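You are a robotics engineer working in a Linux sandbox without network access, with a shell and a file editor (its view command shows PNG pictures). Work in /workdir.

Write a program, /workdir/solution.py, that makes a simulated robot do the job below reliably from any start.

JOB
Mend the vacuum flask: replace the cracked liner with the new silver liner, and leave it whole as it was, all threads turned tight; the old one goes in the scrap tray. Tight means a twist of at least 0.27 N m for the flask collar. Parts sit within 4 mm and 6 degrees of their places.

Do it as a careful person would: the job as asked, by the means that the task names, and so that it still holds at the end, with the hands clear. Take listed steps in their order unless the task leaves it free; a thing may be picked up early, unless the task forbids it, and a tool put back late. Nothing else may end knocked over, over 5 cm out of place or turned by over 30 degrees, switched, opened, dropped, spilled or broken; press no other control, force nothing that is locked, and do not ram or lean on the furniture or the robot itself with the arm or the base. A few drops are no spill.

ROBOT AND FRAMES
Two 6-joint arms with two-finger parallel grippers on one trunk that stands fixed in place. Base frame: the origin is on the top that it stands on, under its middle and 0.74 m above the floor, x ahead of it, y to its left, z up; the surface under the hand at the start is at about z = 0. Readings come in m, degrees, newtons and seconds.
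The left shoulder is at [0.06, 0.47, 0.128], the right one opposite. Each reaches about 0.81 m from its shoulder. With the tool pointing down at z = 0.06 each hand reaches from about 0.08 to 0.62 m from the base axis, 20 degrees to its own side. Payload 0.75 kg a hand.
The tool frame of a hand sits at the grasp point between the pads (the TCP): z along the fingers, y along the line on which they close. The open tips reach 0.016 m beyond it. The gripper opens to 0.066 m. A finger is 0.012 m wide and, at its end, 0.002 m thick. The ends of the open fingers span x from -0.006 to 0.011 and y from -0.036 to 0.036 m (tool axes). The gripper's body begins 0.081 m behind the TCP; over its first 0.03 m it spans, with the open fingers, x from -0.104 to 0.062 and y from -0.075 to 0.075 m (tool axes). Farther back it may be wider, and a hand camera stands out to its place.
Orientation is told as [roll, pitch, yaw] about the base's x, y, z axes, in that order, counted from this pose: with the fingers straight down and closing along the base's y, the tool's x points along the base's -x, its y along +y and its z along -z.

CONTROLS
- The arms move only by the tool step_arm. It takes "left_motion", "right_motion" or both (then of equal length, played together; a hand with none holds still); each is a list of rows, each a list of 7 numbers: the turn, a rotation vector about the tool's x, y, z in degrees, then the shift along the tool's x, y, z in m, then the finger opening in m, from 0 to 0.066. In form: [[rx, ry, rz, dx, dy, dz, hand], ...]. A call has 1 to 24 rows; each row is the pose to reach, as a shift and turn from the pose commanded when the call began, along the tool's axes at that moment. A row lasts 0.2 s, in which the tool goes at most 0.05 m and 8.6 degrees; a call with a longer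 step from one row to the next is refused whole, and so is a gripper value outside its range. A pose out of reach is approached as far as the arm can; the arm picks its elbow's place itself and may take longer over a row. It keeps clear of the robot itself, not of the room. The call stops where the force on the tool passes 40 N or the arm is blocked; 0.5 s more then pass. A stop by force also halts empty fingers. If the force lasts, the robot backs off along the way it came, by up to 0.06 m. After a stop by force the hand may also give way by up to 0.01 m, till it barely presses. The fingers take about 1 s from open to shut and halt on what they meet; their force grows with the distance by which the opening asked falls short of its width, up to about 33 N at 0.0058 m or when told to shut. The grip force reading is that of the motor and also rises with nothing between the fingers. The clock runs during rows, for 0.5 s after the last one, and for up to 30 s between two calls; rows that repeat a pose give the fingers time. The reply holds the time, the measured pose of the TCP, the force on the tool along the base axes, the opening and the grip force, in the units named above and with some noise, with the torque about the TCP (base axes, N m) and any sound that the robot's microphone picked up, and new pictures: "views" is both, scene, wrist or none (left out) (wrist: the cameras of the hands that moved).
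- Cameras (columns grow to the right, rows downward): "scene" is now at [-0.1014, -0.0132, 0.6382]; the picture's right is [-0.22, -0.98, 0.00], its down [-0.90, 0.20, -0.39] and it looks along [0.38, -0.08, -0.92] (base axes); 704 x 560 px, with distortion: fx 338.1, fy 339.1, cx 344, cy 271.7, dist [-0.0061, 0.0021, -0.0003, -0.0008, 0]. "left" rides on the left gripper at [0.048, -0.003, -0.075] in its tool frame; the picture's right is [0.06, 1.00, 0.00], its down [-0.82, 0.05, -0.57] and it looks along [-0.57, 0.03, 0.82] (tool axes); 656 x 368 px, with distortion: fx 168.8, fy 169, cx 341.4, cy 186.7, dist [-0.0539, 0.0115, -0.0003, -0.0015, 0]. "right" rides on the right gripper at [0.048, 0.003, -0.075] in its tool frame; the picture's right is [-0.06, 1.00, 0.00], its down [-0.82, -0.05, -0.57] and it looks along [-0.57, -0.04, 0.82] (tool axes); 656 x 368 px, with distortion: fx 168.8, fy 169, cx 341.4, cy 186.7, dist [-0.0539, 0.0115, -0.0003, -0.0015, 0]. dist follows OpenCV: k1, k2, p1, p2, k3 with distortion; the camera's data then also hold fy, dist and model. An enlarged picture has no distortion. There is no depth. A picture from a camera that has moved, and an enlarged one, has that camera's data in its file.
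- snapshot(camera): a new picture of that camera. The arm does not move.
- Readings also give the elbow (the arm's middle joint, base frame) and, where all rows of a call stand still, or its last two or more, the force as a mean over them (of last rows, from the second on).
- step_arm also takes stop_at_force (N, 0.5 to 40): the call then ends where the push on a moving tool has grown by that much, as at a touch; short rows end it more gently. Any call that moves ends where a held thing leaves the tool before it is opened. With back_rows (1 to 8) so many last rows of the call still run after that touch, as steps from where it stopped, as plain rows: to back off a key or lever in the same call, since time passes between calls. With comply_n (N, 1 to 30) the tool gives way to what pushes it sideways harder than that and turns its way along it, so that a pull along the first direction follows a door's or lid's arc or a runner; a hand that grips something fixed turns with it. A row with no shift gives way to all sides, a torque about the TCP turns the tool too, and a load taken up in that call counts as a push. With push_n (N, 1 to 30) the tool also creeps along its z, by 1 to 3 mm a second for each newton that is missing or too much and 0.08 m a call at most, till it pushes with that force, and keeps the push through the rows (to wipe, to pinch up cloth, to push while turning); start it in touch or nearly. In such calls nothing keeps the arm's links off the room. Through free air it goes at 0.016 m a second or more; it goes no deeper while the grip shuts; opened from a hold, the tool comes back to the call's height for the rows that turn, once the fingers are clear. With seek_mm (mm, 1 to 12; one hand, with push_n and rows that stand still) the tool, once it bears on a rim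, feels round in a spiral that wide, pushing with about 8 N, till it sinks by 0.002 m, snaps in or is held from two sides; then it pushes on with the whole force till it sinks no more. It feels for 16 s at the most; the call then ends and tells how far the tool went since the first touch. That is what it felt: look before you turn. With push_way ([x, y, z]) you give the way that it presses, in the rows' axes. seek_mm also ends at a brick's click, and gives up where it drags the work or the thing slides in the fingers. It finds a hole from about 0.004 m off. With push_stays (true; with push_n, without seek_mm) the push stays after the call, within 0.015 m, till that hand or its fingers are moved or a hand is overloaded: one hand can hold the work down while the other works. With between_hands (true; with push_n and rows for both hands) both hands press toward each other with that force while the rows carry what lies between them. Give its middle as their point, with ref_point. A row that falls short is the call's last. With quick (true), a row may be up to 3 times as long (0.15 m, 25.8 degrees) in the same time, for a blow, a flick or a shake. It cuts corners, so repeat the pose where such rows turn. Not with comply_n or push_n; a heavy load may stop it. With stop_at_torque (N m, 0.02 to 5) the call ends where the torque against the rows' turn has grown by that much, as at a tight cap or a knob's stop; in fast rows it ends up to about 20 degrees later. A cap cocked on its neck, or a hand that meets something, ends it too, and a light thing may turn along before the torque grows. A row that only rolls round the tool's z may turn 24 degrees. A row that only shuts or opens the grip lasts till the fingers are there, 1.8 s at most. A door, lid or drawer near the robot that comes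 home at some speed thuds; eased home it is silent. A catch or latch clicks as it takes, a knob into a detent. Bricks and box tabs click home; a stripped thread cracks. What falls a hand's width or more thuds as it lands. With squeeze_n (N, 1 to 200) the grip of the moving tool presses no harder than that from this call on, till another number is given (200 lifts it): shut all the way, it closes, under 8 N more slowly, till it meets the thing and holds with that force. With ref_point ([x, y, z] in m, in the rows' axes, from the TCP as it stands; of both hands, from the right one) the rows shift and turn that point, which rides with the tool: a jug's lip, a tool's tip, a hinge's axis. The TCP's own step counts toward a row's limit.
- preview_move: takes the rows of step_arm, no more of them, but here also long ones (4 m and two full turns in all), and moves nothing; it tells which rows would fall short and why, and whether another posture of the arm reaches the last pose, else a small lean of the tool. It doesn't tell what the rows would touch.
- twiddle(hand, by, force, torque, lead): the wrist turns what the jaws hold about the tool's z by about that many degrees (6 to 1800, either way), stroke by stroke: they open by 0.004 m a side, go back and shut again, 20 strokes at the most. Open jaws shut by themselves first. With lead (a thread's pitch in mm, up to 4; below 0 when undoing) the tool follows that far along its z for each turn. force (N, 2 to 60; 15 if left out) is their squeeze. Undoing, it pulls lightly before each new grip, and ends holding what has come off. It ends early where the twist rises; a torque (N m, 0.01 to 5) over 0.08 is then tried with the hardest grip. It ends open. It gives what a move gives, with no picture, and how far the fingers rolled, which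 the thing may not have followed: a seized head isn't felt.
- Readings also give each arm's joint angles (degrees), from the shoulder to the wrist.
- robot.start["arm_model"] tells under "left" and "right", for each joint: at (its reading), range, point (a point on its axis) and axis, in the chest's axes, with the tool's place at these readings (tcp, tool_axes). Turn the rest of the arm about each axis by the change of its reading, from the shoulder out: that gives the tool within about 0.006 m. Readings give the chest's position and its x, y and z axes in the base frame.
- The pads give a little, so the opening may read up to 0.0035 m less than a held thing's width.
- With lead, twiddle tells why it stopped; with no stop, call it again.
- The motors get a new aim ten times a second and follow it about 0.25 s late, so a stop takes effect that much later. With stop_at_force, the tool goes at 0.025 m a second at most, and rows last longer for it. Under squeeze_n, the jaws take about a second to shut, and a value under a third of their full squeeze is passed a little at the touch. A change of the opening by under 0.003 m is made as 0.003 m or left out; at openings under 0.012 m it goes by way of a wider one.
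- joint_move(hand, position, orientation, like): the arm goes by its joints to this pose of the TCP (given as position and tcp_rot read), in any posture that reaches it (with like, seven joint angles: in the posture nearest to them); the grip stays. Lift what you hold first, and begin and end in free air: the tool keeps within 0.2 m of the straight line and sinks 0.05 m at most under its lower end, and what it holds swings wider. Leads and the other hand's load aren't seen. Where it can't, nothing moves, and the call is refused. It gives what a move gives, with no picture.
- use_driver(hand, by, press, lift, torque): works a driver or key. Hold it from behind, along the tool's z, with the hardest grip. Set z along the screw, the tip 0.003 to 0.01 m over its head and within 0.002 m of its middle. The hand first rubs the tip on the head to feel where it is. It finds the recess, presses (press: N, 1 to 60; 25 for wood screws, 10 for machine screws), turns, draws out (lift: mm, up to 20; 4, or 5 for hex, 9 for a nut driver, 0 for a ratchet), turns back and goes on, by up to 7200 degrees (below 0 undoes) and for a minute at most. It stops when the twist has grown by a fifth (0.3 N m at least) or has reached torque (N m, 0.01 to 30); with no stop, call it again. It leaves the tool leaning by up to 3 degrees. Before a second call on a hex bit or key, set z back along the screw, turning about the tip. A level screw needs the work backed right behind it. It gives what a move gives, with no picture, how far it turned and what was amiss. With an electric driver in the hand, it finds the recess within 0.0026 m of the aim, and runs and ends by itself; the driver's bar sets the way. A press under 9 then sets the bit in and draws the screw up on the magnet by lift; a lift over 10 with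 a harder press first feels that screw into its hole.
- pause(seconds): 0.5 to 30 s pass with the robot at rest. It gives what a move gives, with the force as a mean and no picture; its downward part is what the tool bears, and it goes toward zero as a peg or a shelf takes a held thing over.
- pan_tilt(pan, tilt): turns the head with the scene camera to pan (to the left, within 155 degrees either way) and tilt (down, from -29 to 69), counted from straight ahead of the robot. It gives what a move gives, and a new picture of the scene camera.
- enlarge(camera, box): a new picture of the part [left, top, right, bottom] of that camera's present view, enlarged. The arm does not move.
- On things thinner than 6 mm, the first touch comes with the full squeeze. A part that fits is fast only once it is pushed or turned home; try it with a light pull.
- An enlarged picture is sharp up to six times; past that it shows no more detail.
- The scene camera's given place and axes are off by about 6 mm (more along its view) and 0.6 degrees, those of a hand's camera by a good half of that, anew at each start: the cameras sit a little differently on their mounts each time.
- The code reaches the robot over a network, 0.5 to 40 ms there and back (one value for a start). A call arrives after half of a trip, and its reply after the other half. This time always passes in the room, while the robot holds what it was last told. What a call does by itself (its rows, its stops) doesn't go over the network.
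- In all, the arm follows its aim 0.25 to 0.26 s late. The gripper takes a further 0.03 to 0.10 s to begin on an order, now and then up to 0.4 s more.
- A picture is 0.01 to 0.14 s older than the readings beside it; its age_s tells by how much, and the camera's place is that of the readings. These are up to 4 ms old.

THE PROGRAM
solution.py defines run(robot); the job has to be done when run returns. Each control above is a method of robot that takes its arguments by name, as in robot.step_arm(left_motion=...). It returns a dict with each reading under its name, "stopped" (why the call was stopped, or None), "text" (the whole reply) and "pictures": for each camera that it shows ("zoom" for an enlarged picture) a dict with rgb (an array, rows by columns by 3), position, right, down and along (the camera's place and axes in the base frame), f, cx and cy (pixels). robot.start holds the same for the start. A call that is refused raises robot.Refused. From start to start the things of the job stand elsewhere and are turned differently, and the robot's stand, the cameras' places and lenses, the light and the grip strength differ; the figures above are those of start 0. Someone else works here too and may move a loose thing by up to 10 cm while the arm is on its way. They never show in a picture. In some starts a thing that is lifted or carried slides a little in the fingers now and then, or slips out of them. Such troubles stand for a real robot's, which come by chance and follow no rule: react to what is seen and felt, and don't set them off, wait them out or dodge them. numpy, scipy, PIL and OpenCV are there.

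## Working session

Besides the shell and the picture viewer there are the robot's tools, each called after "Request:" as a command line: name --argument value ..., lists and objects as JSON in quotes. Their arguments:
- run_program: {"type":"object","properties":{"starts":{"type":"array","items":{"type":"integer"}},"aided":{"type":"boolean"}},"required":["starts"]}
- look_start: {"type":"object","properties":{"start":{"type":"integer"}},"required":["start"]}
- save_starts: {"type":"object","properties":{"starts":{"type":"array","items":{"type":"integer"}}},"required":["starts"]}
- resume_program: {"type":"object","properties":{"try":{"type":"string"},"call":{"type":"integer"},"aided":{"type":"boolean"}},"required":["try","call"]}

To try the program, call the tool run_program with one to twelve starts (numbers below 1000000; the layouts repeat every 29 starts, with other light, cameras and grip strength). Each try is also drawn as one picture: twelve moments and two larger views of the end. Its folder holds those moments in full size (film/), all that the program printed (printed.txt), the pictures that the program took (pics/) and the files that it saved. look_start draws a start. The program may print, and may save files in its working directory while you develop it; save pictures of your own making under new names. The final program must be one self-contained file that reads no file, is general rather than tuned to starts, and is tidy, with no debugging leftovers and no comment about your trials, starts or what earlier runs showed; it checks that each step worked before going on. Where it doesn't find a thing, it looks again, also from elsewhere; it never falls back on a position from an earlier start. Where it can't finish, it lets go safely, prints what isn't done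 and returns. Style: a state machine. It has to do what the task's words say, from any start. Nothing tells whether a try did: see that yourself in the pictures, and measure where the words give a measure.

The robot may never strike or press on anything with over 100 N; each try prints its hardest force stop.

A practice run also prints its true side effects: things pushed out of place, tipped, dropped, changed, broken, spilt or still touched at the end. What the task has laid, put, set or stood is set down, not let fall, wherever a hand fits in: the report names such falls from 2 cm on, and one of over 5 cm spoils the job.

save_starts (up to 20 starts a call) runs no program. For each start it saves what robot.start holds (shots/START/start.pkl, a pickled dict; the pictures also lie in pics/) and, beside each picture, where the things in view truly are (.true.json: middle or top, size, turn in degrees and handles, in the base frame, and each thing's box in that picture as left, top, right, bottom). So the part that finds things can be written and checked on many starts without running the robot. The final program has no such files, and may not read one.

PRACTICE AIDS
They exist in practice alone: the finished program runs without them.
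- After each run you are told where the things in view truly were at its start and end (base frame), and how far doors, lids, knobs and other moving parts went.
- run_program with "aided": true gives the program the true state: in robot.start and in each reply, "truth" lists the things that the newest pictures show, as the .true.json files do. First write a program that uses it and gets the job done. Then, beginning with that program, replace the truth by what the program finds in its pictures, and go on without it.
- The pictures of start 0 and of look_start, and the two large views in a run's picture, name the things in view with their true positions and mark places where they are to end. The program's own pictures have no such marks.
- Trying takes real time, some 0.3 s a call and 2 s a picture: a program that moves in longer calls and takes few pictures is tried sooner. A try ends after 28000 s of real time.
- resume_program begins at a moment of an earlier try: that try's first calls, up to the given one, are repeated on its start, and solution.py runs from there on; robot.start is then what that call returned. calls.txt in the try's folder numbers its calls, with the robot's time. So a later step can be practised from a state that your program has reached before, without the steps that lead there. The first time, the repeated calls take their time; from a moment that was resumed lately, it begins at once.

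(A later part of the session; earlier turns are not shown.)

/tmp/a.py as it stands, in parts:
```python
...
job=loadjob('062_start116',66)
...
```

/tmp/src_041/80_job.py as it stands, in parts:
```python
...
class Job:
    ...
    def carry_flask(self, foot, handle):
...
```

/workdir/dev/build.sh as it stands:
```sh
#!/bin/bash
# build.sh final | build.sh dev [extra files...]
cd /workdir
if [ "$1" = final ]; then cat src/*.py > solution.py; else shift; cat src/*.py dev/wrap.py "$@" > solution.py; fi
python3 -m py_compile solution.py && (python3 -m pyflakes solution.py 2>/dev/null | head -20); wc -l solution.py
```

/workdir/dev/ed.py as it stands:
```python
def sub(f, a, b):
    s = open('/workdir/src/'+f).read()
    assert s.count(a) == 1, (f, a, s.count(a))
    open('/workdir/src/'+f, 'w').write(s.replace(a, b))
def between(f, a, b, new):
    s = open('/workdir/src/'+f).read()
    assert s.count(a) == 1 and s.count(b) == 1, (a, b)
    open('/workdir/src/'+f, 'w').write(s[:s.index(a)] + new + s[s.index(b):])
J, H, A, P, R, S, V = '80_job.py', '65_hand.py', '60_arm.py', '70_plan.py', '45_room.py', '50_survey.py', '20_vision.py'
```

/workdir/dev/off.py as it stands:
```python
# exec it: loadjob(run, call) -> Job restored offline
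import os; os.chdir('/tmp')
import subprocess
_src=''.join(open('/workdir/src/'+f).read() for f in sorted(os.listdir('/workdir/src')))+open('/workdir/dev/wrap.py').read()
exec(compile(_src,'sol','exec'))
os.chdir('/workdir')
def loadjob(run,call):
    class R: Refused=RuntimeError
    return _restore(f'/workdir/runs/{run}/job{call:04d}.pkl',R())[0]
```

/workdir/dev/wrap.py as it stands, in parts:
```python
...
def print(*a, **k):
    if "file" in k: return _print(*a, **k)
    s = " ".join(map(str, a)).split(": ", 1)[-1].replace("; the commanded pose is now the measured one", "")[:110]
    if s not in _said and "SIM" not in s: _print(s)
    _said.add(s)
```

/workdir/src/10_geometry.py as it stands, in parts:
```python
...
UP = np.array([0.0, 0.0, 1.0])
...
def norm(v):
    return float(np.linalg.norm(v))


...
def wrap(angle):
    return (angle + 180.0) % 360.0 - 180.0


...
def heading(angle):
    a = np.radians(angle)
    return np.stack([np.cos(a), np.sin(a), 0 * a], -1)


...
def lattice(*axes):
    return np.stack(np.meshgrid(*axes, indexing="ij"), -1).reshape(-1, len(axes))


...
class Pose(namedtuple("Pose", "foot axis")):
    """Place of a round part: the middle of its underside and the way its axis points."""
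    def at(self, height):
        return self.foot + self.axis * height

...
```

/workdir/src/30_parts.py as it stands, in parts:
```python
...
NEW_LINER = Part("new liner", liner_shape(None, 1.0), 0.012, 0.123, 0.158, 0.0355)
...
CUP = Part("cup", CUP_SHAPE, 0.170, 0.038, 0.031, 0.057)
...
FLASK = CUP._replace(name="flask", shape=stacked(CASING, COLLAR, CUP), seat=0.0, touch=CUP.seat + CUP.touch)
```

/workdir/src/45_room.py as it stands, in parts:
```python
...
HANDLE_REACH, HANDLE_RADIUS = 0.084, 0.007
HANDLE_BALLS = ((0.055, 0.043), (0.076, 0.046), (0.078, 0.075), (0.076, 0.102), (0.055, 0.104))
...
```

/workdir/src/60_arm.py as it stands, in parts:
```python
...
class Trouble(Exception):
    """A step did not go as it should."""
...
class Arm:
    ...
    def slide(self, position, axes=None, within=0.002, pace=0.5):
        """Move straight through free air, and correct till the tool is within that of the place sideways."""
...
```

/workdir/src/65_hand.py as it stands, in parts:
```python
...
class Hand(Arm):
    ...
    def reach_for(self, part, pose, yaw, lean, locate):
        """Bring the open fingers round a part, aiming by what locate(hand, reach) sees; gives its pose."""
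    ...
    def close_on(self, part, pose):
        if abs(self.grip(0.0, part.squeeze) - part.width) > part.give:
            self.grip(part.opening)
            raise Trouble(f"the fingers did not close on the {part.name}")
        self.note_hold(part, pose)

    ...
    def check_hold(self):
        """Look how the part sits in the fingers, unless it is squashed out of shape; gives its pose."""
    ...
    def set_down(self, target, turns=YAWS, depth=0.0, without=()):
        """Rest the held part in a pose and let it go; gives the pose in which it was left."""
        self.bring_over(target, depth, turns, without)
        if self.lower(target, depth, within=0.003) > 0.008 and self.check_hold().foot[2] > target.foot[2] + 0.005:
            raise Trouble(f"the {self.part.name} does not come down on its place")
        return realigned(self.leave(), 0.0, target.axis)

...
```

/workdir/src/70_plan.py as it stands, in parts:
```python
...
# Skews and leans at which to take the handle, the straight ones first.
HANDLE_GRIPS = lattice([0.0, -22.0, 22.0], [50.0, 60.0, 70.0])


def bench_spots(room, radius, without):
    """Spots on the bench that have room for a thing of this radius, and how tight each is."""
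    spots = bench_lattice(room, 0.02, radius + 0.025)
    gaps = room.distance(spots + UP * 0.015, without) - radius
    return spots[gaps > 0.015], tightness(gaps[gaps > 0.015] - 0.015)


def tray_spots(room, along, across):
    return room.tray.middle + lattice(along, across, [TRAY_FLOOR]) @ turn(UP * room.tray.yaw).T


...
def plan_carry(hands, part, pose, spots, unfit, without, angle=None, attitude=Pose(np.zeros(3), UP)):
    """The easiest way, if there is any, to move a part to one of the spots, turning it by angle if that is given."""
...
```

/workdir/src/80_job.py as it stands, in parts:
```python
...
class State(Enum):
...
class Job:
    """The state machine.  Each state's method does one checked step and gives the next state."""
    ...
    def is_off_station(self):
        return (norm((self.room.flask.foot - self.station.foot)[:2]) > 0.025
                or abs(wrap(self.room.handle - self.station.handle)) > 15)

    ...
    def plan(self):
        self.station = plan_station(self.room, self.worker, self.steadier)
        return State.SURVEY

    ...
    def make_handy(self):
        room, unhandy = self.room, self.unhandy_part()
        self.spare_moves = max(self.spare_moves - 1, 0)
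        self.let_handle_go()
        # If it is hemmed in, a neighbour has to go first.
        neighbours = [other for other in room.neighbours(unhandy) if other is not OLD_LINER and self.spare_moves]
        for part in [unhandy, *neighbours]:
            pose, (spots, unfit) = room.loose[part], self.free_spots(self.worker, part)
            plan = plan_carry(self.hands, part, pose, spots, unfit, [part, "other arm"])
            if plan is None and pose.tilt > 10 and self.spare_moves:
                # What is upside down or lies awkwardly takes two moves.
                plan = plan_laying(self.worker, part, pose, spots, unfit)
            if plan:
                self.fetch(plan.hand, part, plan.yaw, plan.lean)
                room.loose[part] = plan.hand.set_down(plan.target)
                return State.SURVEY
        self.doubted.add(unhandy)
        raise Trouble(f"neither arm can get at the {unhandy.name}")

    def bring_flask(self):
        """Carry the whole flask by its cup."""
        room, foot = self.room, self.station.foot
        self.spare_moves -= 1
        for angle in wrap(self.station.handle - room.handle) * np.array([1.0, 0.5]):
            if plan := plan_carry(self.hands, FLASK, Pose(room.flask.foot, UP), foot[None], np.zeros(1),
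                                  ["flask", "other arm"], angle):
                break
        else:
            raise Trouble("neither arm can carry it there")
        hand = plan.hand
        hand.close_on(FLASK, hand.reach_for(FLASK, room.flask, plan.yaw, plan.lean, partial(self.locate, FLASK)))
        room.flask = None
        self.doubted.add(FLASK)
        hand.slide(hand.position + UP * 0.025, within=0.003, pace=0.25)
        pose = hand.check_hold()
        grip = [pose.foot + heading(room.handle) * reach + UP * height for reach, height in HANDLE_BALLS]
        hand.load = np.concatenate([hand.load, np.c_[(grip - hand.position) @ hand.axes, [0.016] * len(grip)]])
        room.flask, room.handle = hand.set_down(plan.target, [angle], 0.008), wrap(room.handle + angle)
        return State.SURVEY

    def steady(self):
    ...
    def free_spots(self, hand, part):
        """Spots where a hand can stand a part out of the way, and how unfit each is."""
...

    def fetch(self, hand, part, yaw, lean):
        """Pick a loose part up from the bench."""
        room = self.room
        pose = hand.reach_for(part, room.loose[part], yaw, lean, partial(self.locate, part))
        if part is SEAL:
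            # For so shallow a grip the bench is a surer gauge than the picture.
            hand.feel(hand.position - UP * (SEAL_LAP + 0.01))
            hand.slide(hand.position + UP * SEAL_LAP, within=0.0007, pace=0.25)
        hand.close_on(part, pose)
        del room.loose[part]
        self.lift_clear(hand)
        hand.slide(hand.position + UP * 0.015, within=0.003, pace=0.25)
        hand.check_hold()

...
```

```bash
cd /workdir && cp -r src dev/src_068 && python3 - <<'E'
exec(open('/workdir/dev/ed.py').read())
sub(J, """        self.doubted.add(unhandy)
        raise Trouble(f"neither arm can get at the {unhandy.name}")

    def bring_flask(self):
        \"\"\"Carry the whole flask by its cup.\"\"\"
        room, foot = self.room, self.station.foot
        self.spare_moves -= 1
        for angle in wrap(self.station.handle - room.handle) * np.array([1.0, 0.5]):
            if plan := plan_carry(self.hands, FLASK, Pose(room.flask.foot, UP), foot[None], np.zeros(1),
                                  ["flask", "other arm"], angle):
                break
        else:
            raise Trouble("neither arm can carry it there")
        hand = plan.hand
        hand.close_on(FLASK, hand.reach_for(FLASK, room.flask, plan.yaw, plan.lean, partial(self.locate, FLASK)))
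        room.flask = None
        self.doubted.add(FLASK)
        hand.slide(hand.position + UP * 0.025, within=0.003, pace=0.25)
        pose = hand.check_hold()
        grip = [pose.foot + heading(room.handle) * reach + UP * height for reach, height in HANDLE_BALLS]
        hand.load = np.concatenate([hand.load, np.c_[(grip - hand.position) @ hand.axes, [0.016] * len(grip)]])
        room.flask, room.handle = hand.set_down(plan.target, [angle], 0.008), wrap(room.handle + angle)
        return State.SURVEY
""", """        touch = room.loose[unhandy].at(unhandy.touch)
        if self.spare_moves and CUP in room.inside and norm((room.flask.foot - touch)[:2]) < HAND_ROOM:
            self.carry_flask(*spots_aside(room, self.station, touch))
            return State.SURVEY
        self.doubted.add(unhandy)
        raise Trouble(f"neither arm can get at the {unhandy.name}")

    def bring_flask(self):
        self.spare_moves -= 1
        self.carry_flask(self.station.foot[None], np.zeros(1))
        return State.SURVEY
""")
sub(J, """    def fetch(self, hand, part, yaw, lean):
""", """    def carry_flask(self, spots, unfit):
        \"\"\"Carry the whole flask by its cup to one of the spots, and turn its handle toward the steadier.\"\"\"
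        room = self.room
        for angle in wrap(self.station.handle - room.handle) * np.array([1.0, 0.5]):
            if plan := plan_carry(self.hands, FLASK, Pose(room.flask.foot, UP), spots, unfit, ["flask", "other arm"],
                                  angle):
                break
        else:
            raise Trouble("neither arm can carry the flask there")
        hand = plan.hand
        hand.close_on(FLASK, hand.reach_for(FLASK, room.flask, plan.yaw, plan.lean, partial(self.locate, FLASK)))
        room.flask = None
        self.doubted.add(FLASK)
        hand.slide(hand.position + UP * 0.025, within=0.003, pace=0.25)
        pose = hand.check_hold()
        grip = [pose.foot + heading(room.handle) * reach + UP * height for reach, height in HANDLE_BALLS]
        hand.load = np.concatenate([hand.load, np.c_[(grip - hand.position) @ hand.axes, [0.016] * len(grip)]])
        room.flask, room.handle = hand.set_down(plan.target, [angle], 0.008), wrap(room.handle + angle)

    def fetch(self, hand, part, yaw, lean):
""")
sub(P, """HANDLE_GRIPS = lattice([0.0, -22.0, 22.0], [50.0, 60.0, 70.0])
""", """HANDLE_GRIPS = lattice([0.0, -22.0, 22.0], [50.0, 60.0, 70.0])
# How far from the flask's axis a hand has room to come down to the bench.
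HAND_ROOM = 0.17
""")
sub(P, """def tray_spots(room, along, across):
""", """def spots_aside(room, station, point):
    \"\"\"Spots for the flask that leave a hand room at this point, and how unfit each is.\"\"\"
    spots, unfit = bench_spots(room, HANDLE_REACH, ["flask"])
    unfit += 5 * np.linalg.norm(spots - station.foot, axis=1)
    unfit[np.linalg.norm((spots - point)[:, :2], axis=1) < HAND_ROOM] = np.inf
    if not np.isfinite(unfit).any():
        raise Trouble("there is no other place for the flask")
    return spots[np.argsort(unfit)[:40]], np.sort(unfit)[:40]


def tray_spots(room, along, across):
""")
E
cat dev/t24.py > /tmp/a.py; cat >> /tmp/a.py <<'E'
part=NEW_LINER; pose=room.loose[part]
sp,un=spots_aside(room,job.station,pose.at(part.touch)); print(sp[:6],un[:6])
for angle in wrap(job.station.handle-room.handle)*np.array([1,.5]):
    p=plan_carry(job.hands,FLASK,Pose(room.flask.foot,UP),sp,un,['flask','other arm'],angle); print(angle,p and (p.hand.side,p.yaw,p.lean,p.target))
    if p: break
room.flask,room.handle=p.target,wrap(room.handle+angle)
spots,unfit=job.free_spots(job.worker,part)
p=plan_carry(job.hands,part,pose,spots,unfit,[part,'other arm']); print('liner',p and (p.hand.side,p.yaw,p.lean,p.target), job.is_off_station())
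E
python3 /tmp/a.py | tail -n +10
cat > dev/stop_steady.py <<'E'
def _stop(self):
    print("reached STEADY"); return State.DONE
Job.steady = _stop
E
dev/build.sh dev dev/stop_steady.py
```

```text
Station(foot=array([ 0.06, -0.14,  0.  ]), handle=np.float64(60.00000000000006))
[[ 0.06 -0.14  0.  ]
 [ 0.38 -0.3   0.  ]
 [ 0.38 -0.32  0.  ]
 [ 0.38 -0.28  0.  ]
 [ 0.36 -0.36  0.  ]
 [ 0.4  -0.3   0.  ]] [0.82  1.79  1.836 1.841 1.868 1.879]
158.00000000000006 ('right', np.float64(60.0), np.float64(15.0), Pose(foot=array([ 0.06, -0.14,  0.  ]), axis=array([0., 0., 1.])))
liner ('right', np.float64(68.75655304067918), np.float64(75.0), Pose(foot=array([ 0.34, -0.5 ,  0.  ]), axis=array([0., 0., 1.]))) False
2636 solution.py
```

```bash
cd /workdir && cat >> dev/stop_steady.py <<'E'
_run2 = run
def run(robot):
    _run2(robot)
    raise RuntimeError("partial practice run ends here on purpose")
E
dev/build.sh dev dev/stop_steady.py
```

```text
2640 solution.py
```

Request:
run_program --starts '[24]' --aided true

```text
start 24: the program crashed; ended at 237 s after 117 calls; force stops 0; side effects: none; picture: runs/070_start24/film.png
truly, at the start (base frame, m): flask casing middle [0.161, -0.001, 0.068], turned -97.0 degrees; new silver liner middle [0.222, -0.121, 0.031], turned -21.0 degrees; flask collar middle [0.164, 0.024, 0.157], turned -97.0 degrees; flask cup middle [0.164, 0.024, 0.194], turned -97.0 degrees; scrap top [0.136, 0.228, 0.004], turned -58.0 degrees; scrap tray middle [0.136, 0.228, 0.02], turned -58.0 degrees; leaflet middle [0.462, 0.054, 0.133], turned -85.0 degrees; liner holder middle [0.198, -0.298, 0.02], turned -111.0 degrees
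truly, at the end (base frame, m): flask casing middle [0.07, -0.14, 0.068], turned 62.0 degrees; new silver liner middle [0.292, -0.164, 0.088], turned 140.0 degrees; flask collar middle [0.059, -0.163, 0.157], turned 62.0 degrees; flask cup middle [0.059, -0.163, 0.194], turned 62.0 degrees; scrap top [0.136, 0.228, 0.004], turned -58.0 degrees; liner holder middle [0.198, -0.298, 0.02], turned -111.0 degrees; scrap tray middle [0.136, 0.228, 0.02], turned -58.0 degrees
reached STEADY
Traceback (most recent call last):
  File "solution.py", line 2640, in run
    raise RuntimeError("partial practice run ends here on purpose")
RuntimeError: partial practice run ends here on purpose
```

```bash
cd /workdir && dev/build.sh final; awk 'length>120' solution.py | head -3; grep "^\[.*\(==\|!!\|> lower\|> check_hold\)" runs/070_start24/log.txt | cut -c1-170 | head -50
```

```text
2510 solution.py
[0 t=0] == START inside=['cracked liner', 'seal', 'collar', 'cork', 'cup']
[2 t=2] == SURVEY inside=['cracked liner', 'seal', 'collar', 'cork', 'cup']
[13 t=6] == CALIBRATE inside=['cracked liner', 'seal', 'collar', 'cork', 'cup']
[25 t=67] == CALIBRATE inside=['cracked liner', 'seal', 'collar', 'cork', 'cup']
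[36 t=92] == PLAN inside=['cracked liner', 'seal', 'collar', 'cork', 'cup']
[36 t=92] == SURVEY inside=['cracked liner', 'seal', 'collar', 'cork', 'cup']
[39 t=94] == MAKE_HANDY inside=['cracked liner', 'seal', 'collar', 'cork', 'cup']
[56 t=126]  > check_hold flask touch@[ 0.6 -0.9  5. ] tilt [-13.1  -0.1]
[59 t=137]  > check_hold flask touch@[ 1.  -0.9  4.8] tilt [-13.   -0.1]
[65 t=145]  > lower short -1.8 target [  60. -160.    0.]
[74 t=157] == SURVEY inside=['cracked liner', 'seal', 'collar', 'cork', 'cup']
[79 t=167] == MAKE_HANDY inside=['cracked liner', 'seal', 'collar', 'cork', 'cup']
[98 t=200]  > check_hold new liner touch@[ 2.6 -1.   8.1] tilt [-40.4   0.2]
[101 t=210]  > check_hold new liner touch@[1.8 1.4 9. ] tilt [-40.8   0.1]
[104 t=215]  > lower short -2.4 target [ 300. -160.    0.]
[113 t=228] == SURVEY inside=['cracked liner', 'seal', 'collar', 'cork', 'cup']
```

Request:
run_program --starts '[53,260913,774102,138457,592036,847719,301588,669240,415973,983624]' --aided false

```text
start 53: the program ran to its end; ended at 1251 s after 817 calls; force stops 0; side effects: none; picture: runs/071_start53/film.png
truly, at the start (base frame, m): flask casing middle [0.161, -0.001, 0.068], turned -97.0 degrees; new silver liner middle [0.222, -0.121, 0.031], turned -21.0 degrees; flask collar middle [0.164, 0.024, 0.157], turned -97.0 degrees; flask cup middle [0.164, 0.024, 0.194], turned -97.0 degrees; scrap top [0.136, 0.228, 0.004], turned -58.0 degrees; scrap tray middle [0.136, 0.228, 0.02], turned -58.0 degrees; leaflet middle [0.462, 0.054, 0.133], turned -85.0 degrees; liner holder middle [0.198, -0.298, 0.02], turned -111.0 degrees
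truly, at the end (base frame, m): flask casing middle [0.073, -0.133, 0.068], turned 57.0 degrees; new silver liner middle [0.058, -0.154, 0.1], turned 179.0 degrees; flask collar middle [0.059, -0.154, 0.157], turned -85.0 degrees; flask cup middle [0.059, -0.154, 0.194], turned 61.0 degrees; cracked liner middle [0.121, 0.217, 0.092], turned 77.0 degrees; liner holder middle [0.198, -0.298, 0.02], turned -111.0 degrees; scrap tray middle [0.136, 0.228, 0.02], turned -58.0 degrees
The flask is mended, and the cracked liner is in the scrap tray.

start 260913: the program ran to its end; ended at 1960 s after 1245 calls; force stops 0; side effects: none; picture: runs/071_start260913/film.png
truly, at the start (base frame, m): flask casing middle [0.126, -0.126, 0.068], turned -105.0 degrees; new silver liner middle [0.0, -0.33, 0.088], turned 3.0 degrees; flask collar middle [0.133, -0.102, 0.157], turned -105.0 degrees; flask cup middle [0.133, -0.102, 0.194], turned -105.0 degrees; scrap top [0.128, 0.231, 0.004], turned -60.0 degrees; leaflet middle [0.348, -0.162, 0.133], turned -99.0 degrees; liner holder middle [0.102, -0.3, 0.02], turned -90.0 degrees
truly, at the end (base frame, m): flask casing middle [0.132, -0.089, 0.068], turned 62.0 degrees; new silver liner middle [0.119, -0.111, 0.1], turned -40.0 degrees; rubber seal middle [0.127, -0.096, 0.179], turned 97.0 degrees; cork middle [-0.102, -0.139, 0.018], turned 109.0 degrees; flask collar middle [0.341, -0.497, 0.034], turned 171.0 degrees; flask cup middle [-0.022, -0.178, 0.024], turned 58.0 degrees; cracked liner middle [0.114, 0.221, 0.092], turned 59.0 degrees; leaflet middle [0.348, -0.162, 0.133], turned -99.0 degrees; liner holder middle [0.102, -0.3, 0.02], turned -90.0 degrees; scrap tray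 middle [0.128, 0.231, 0.02], turned -60.0 degrees
Could not put the next part in: the right arm was stopped in row 4 (right hand): the held thing left the tool; the commanded pose is now the measured one.
Could not put the next part in: the collar does not go in.
Could not put the next part in: the collar does not go in.
Could not find everything on the bench: the seal is nowhere to be seen.
Could not make the topmost part fast: the seal is not on the liner's neck.
Could not find everything on the bench: the seal is nowhere to be seen.
Could not find everything on the bench: the seal is nowhere to be seen.
Could not find everything on the bench: the seal is nowhere to be seen.
Could not find everything on the bench: the seal is nowhere to be seen.
Could not find everything on the bench: the seal is nowhere to be seen.
Could not find everything on the bench: the seal is nowhere to be seen.
Could not find everything on the bench: the seal is nowhere to be seen.
Not done: the seal is not in the flask; the collar is not in the flask; the cork is not in the flask; the cup is not in the flask.

start 774102: the program ran to its end; ended at 1258 s after 820 calls; force stops 0; side effects: none; picture: runs/071_start774102/film.png
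truly, at the start (base frame, m): flask casing middle [0.233, -0.012, 0.068], turned -133.0 degrees; new silver liner middle [0.089, -0.197, 0.088], turned 85.0 degrees; flask collar middle [0.25, 0.006, 0.157], turned -133.0 degrees; flask cup middle [0.25, 0.006, 0.194], turned -133.0 degrees; scrap top [0.086, 0.206, 0.004], turned -100.0 degrees; leaflet middle [0.466, 0.017, 0.133], turned -85.0 degrees; liner holder middle [0.202, -0.25, 0.02], turned -90.0 degrees; scrap tray middle [0.086, 0.206, 0.02], turned -100.0 degrees
truly, at the end (base frame, m): flask casing middle [0.166, -0.062, 0.068], turned 68.0 degrees; new silver liner middle [0.089, -0.197, 0.088], turned 85.0 degrees; rubber seal middle [0.092, -0.143, 0.024], turned 155.0 degrees; cork middle [0.325, -0.206, 0.018], turned -41.0 degrees; flask collar middle [0.324, -0.404, 0.034], turned -134.0 degrees; flask cup middle [0.364, -0.285, 0.024], turned 0.0 degrees; cracked liner middle [0.157, -0.085, 0.1], turned 67.0 degrees; scrap top [0.086, 0.206, 0.004], turned -100.0 degrees; liner holder middle [0.202, -0.25, 0.02], turned -90.0 degrees; scrap tray middle [0.086, 0.206, 0.02], turned -100.0 degrees
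Could not take the topmost part off: the right arm was stopped in row 5 (right hand): the held thing left the tool; the commanded pose is now the measured one.
Could not find everything on the bench: the seal is nowhere to be seen.
Could not find everything on the bench: the seal is nowhere to be seen.
Could not find everything on the bench: the seal is nowhere to be seen.
Could not find everything on the bench: the seal is nowhere to be seen.
Could not find everything on the bench: the seal is nowhere to be seen.
Could not find everything on the bench: the seal is nowhere to be seen.
Could not find everything on the bench: the seal is nowhere to be seen.
Could not find everything on the bench: the seal is nowhere to be seen.
Not done: the new liner is not in the flask; the seal is not in the flask; the collar is not in the flask; the cork is not in the flask; the cup is not in the flask; the cracked liner is not in the scrap tray.

start 138457: the program ran to its end; ended at 1233 s after 793 calls; force stops 0; side effects: none; picture: runs/071_start138457/film.png
truly, at the start (base frame, m): flask casing middle [0.156, -0.098, 0.068], turned -46.0 degrees; new silver liner middle [0.269, -0.33, 0.088], turned -88.0 degrees; flask collar middle [0.138, -0.08, 0.157], turned -46.0 degrees; flask cup middle [0.138, -0.08, 0.194], turned -46.0 degrees; scrap top [0.158, 0.133, 0.004], turned -96.0 degrees; liner holder middle [0.202, -0.25, 0.02], turned -90.0 degrees; leaflet middle [0.381, -0.004, 0.133], turned -88.0 degrees
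truly, at the end (base frame, m): flask casing middle [0.093, -0.112, 0.068], turned 49.0 degrees; flask collar middle [0.076, -0.131, 0.157], turned -70.0 degrees; flask cup middle [0.076, -0.131, 0.194], turned -8.0 degrees; cracked liner middle [0.147, 0.165, 0.092], turned 70.0 degrees; scrap top [0.158, 0.133, 0.004], turned -96.0 degrees; liner holder middle [0.202, -0.25, 0.02], turned -90.0 degrees
The flask is mended, and the cracked liner is in the scrap tray.

start 592036: the program ran to its end; ended at 1227 s after 794 calls; force stops 0; side effects: none; picture: runs/071_start592036/film.png
truly, at the start (base frame, m): flask casing middle [0.212, -0.095, 0.068], turned -6.0 degrees; new silver liner middle [0.192, -0.197, 0.088], turned 172.0 degrees; flask collar middle [0.187, -0.092, 0.157], turned -6.0 degrees; flask cup middle [0.187, -0.092, 0.194], turned -6.0 degrees; scrap top [0.098, 0.218, 0.004], turned -84.0 degrees; liner holder middle [0.202, -0.3, 0.02], turned -90.0 degrees; leaflet middle [0.463, -0.01, 0.133], turned -76.0 degrees
truly, at the end (base frame, m): flask casing middle [0.136, -0.11, 0.068], turned 65.0 degrees; flask collar middle [0.125, -0.133, 0.157], turned -131.0 degrees; flask cup middle [0.125, -0.133, 0.194], turned 71.0 degrees; cracked liner middle [0.112, 0.216, 0.092], turned 75.0 degrees; scrap top [0.098, 0.218, 0.004], turned -84.0 degrees; liner holder middle [0.202, -0.3, 0.02], turned -90.0 degrees; scrap tray middle [0.098, 0.218, 0.02], turned -84.0 degrees
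The flask is mended, and the cracked liner is in the scrap tray.

start 847719: the program ran to its end; ended at 1194 s after 762 calls; force stops 0; side effects: none; picture: runs/071_start847719/film.png
truly, at the start (base frame, m): flask casing middle [0.232, -0.062, 0.068], turned -55.0 degrees; new silver liner middle [0.294, -0.208, 0.088], turned -52.0 degrees; flask collar middle [0.217, -0.041, 0.157], turned -55.0 degrees; flask cup middle [0.217, -0.041, 0.194], turned -55.0 degrees; scrap top [0.064, 0.199, 0.004], turned -90.0 degrees; leaflet middle [0.494, 0.013, 0.133], turned -96.0 degrees; liner holder middle [0.202, -0.3, 0.02], turned -90.0 degrees; scrap tray middle [0.064, 0.199, 0.02], turned -90.0 degrees
truly, at the end (base frame, m): flask casing middle [0.142, -0.111, 0.068], turned 52.0 degrees; new silver liner middle [0.127, -0.131, 0.1], turned -31.0 degrees; flask collar middle [0.127, -0.131, 0.157], turned -107.0 degrees; flask cup middle [0.127, -0.131, 0.194], turned 57.0 degrees; cracked liner middle [0.041, 0.189, 0.092], turned 45.0 degrees; liner holder middle [0.202, -0.3, 0.02], turned -90.0 degrees; scrap tray middle [0.064, 0.199, 0.02], turned -90.0 degrees
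Could not put the next part in: the cork is not where it should be.
The flask is mended, and the cracked liner is in the scrap tray.

start 301588: the program ran to its end; ended at 1183 s after 772 calls; force stops 0; side effects: none; picture: runs/071_start301588/film.png
truly, at the start (base frame, m): flask casing middle [0.14, -0.051, 0.068], turned -65.0 degrees; new silver liner middle [0.254, -0.174, 0.088], turned -88.0 degrees; flask collar middle [0.129, -0.028, 0.157], turned -65.0 degrees; flask cup middle [0.129, -0.028, 0.194], turned -65.0 degrees; scrap top [0.145, 0.212, 0.004], turned -94.0 degrees; leaflet middle [0.428, -0.068, 0.133], turned -93.0 degrees; scrap tray middle [0.145, 0.212, 0.02], turned -94.0 degrees; liner holder middle [0.152, -0.3, 0.02], turned -90.0 degrees
truly, at the end (base frame, m): flask casing middle [0.102, -0.11, 0.068], turned 63.0 degrees; new silver liner middle [0.09, -0.133, 0.1], turned -67.0 degrees; flask collar middle [0.09, -0.132, 0.157], turned -75.0 degrees; flask cup middle [0.09, -0.132, 0.194], turned 99.0 degrees; cracked liner middle [0.139, 0.221, 0.092], turned 83.0 degrees; scrap top [0.145, 0.212, 0.004], turned -94.0 degrees; liner holder middle [0.152, -0.3, 0.02], turned -90.0 degrees; scrap tray middle [0.145, 0.212, 0.02], turned -94.0 degrees
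The flask is mended, and the cracked liner is in the scrap tray.

start 669240: the program ran to its end; ended at 1171 s after 766 calls; force stops 0; side effects: none; picture: runs/071_start669240/film.png
truly, at the start (base frame, m): flask casing middle [0.142, -0.03, 0.068], turned -110.0 degrees; new silver liner middle [0.059, -0.165, 0.088], turned -15.0 degrees; flask collar middle [0.151, -0.006, 0.157], turned -110.0 degrees; flask cup middle [0.151, -0.006, 0.194], turned -110.0 degrees; scrap top [0.173, 0.236, 0.004], turned -73.0 degrees; leaflet middle [0.435, 0.022, 0.133], turned -91.0 degrees; scrap tray middle [0.173, 0.236, 0.02], turned -73.0 degrees; liner holder middle [0.152, -0.3, 0.02], turned -90.0 degrees
truly, at the end (base frame, m): flask casing middle [0.199, -0.093, 0.068], turned 58.0 degrees; flask collar middle [0.186, -0.115, 0.157], turned -93.0 degrees; flask cup middle [0.186, -0.115, 0.194], turned 63.0 degrees; cracked liner middle [0.191, 0.234, 0.092], turned 80.0 degrees; scrap top [0.173, 0.236, 0.004], turned -73.0 degrees; liner holder middle [0.152, -0.3, 0.02], turned -90.0 degrees; scrap tray middle [0.173, 0.236, 0.02], turned -73.0 degrees
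The flask is mended, and the cracked liner is in the scrap tray.

start 415973: the program ran to its end; ended at 1198 s after 789 calls; force stops 0; side effects: none; picture: runs/071_start415973/film.png
truly, at the start (base frame, m): flask casing middle [0.225, -0.04, 0.068], turned -4.0 degrees; new silver liner middle [0.338, -0.361, 0.088], turned -53.0 degrees; flask collar middle [0.199, -0.038, 0.157], turned -4.0 degrees; flask cup middle [0.199, -0.038, 0.194], turned -4.0 degrees; scrap top [0.086, 0.195, 0.004], turned -116.0 degrees; leaflet middle [0.428, -0.019, 0.133], turned -93.0 degrees; liner holder middle [0.202, -0.25, 0.02], turned -90.0 degrees; scrap tray middle [0.086, 0.195, 0.02], turned -116.0 degrees
truly, at the end (base frame, m): flask casing middle [0.096, -0.112, 0.068], turned 55.0 degrees; new silver liner middle [0.08, -0.133, 0.1], turned -1.0 degrees; flask collar middle [0.082, -0.133, 0.157], turned -83.0 degrees; flask cup middle [0.082, -0.133, 0.194], turned 57.0 degrees; cracked liner middle [0.071, 0.188, 0.092], turned 61.0 degrees; liner holder middle [0.202, -0.25, 0.02], turned -90.0 degrees; scrap tray middle [0.085, 0.195, 0.02], turned -116.0 degrees
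The flask is mended, and the cracked liner is in the scrap tray.

start 983624: the program ran to its end; ended at 1342 s after 876 calls; force stops 0; side effects: none; picture: runs/071_start983624/film.png
truly, at the start (base frame, m): flask casing middle [0.253, 0.017, 0.068], turned -43.0 degrees; new silver liner middle [0.065, -0.222, 0.032], turned 178.0 degrees; flask collar middle [0.234, 0.034, 0.157], turned -43.0 degrees; flask cup middle [0.234, 0.034, 0.194], turned -43.0 degrees; scrap top [0.056, 0.189, 0.004], turned -82.0 degrees; leaflet middle [0.47, 0.081, 0.133], turned -96.0 degrees; liner holder middle [0.202, -0.25, 0.02], turned -90.0 degrees; scrap tray middle [0.056, 0.189, 0.02], turned -82.0 degrees
truly, at the end (base frame, m): flask casing middle [0.09, -0.126, 0.068], turned 46.0 degrees; flask collar middle [0.072, -0.144, 0.157], turned -80.0 degrees; flask cup middle [0.072, -0.144, 0.194], turned 47.0 degrees; cracked liner middle [0.067, 0.192, 0.092], turned 45.0 degrees; liner holder middle [0.202, -0.25, 0.02], turned -90.0 degrees
The flask is mended, and the cracked liner is in the scrap tray.
```

```bash
cd /workdir && cat src/*.py | cmp - solution.py && echo "final build in place"; python3 - <<'E'
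from PIL import Image, ImageDraw
import glob
ds=sorted(glob.glob('runs/071_start*'))
W=Image.new('RGB',(4*400,3*320))
for i,d in enumerate(ds):
    im=Image.open(f'{d}/film.png').convert('RGB').crop((68,600,571,1000)).resize((400,318))
    ImageDraw.Draw(im).text((4,4),d.split('_')[-1],fill=(255,255,255))
    W.paste(im,((i%4)*400,(i//4)*320))
W.save('dev/ends_071.png')
E
```

```text
final build in place
```

View /workdir/dev/ends_071.png

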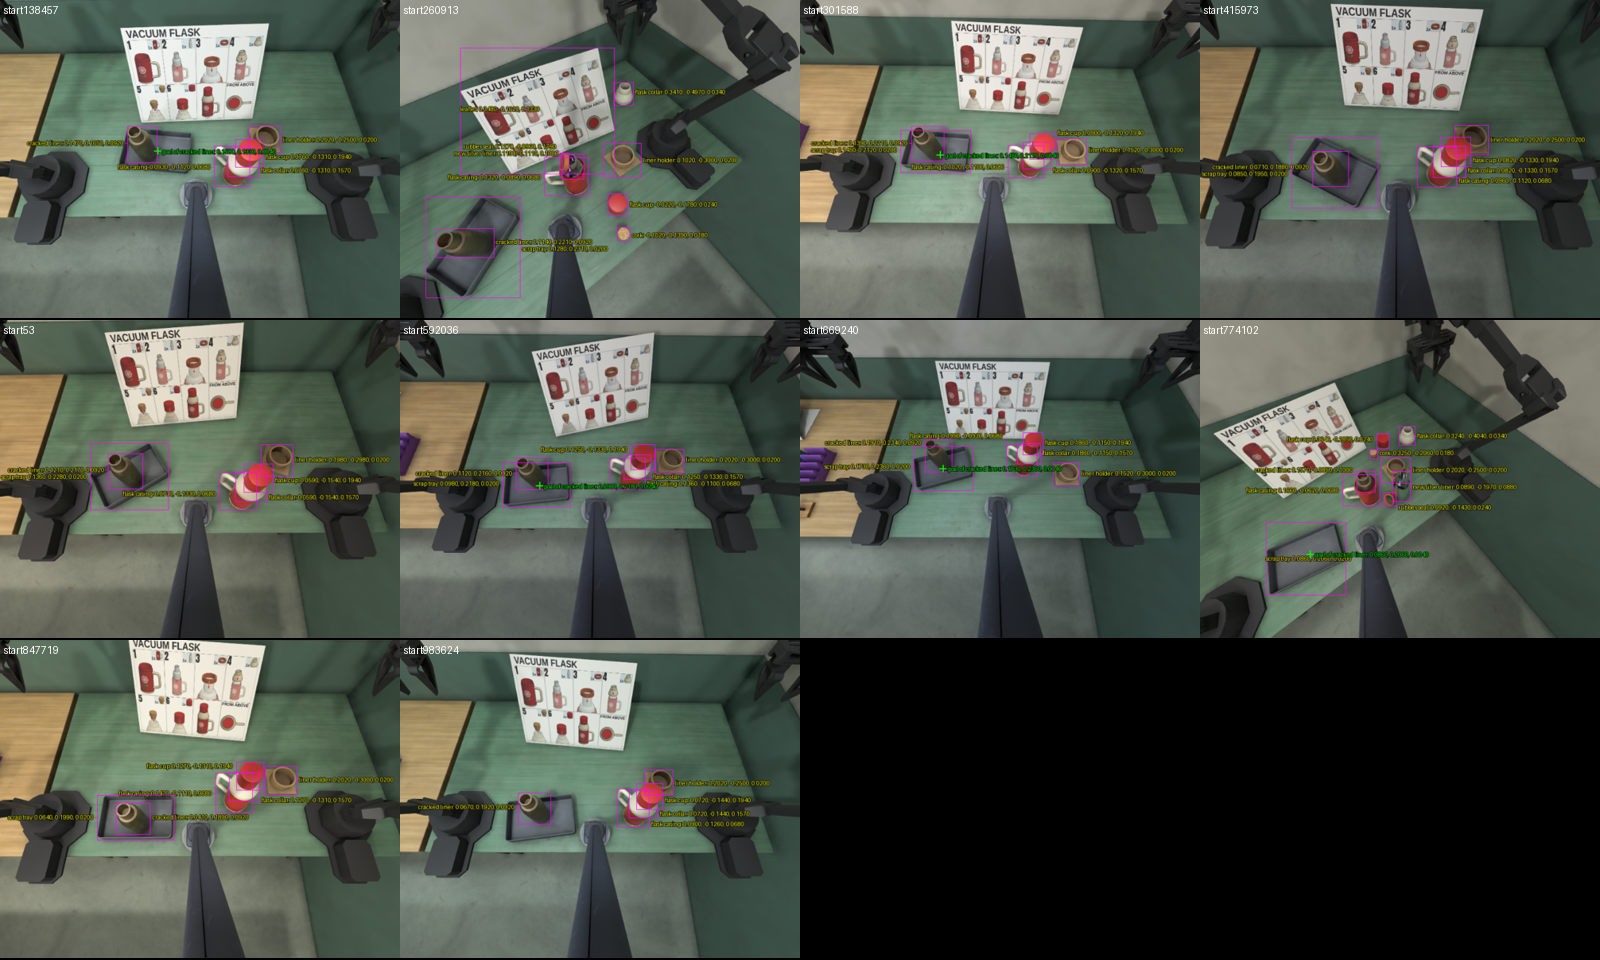

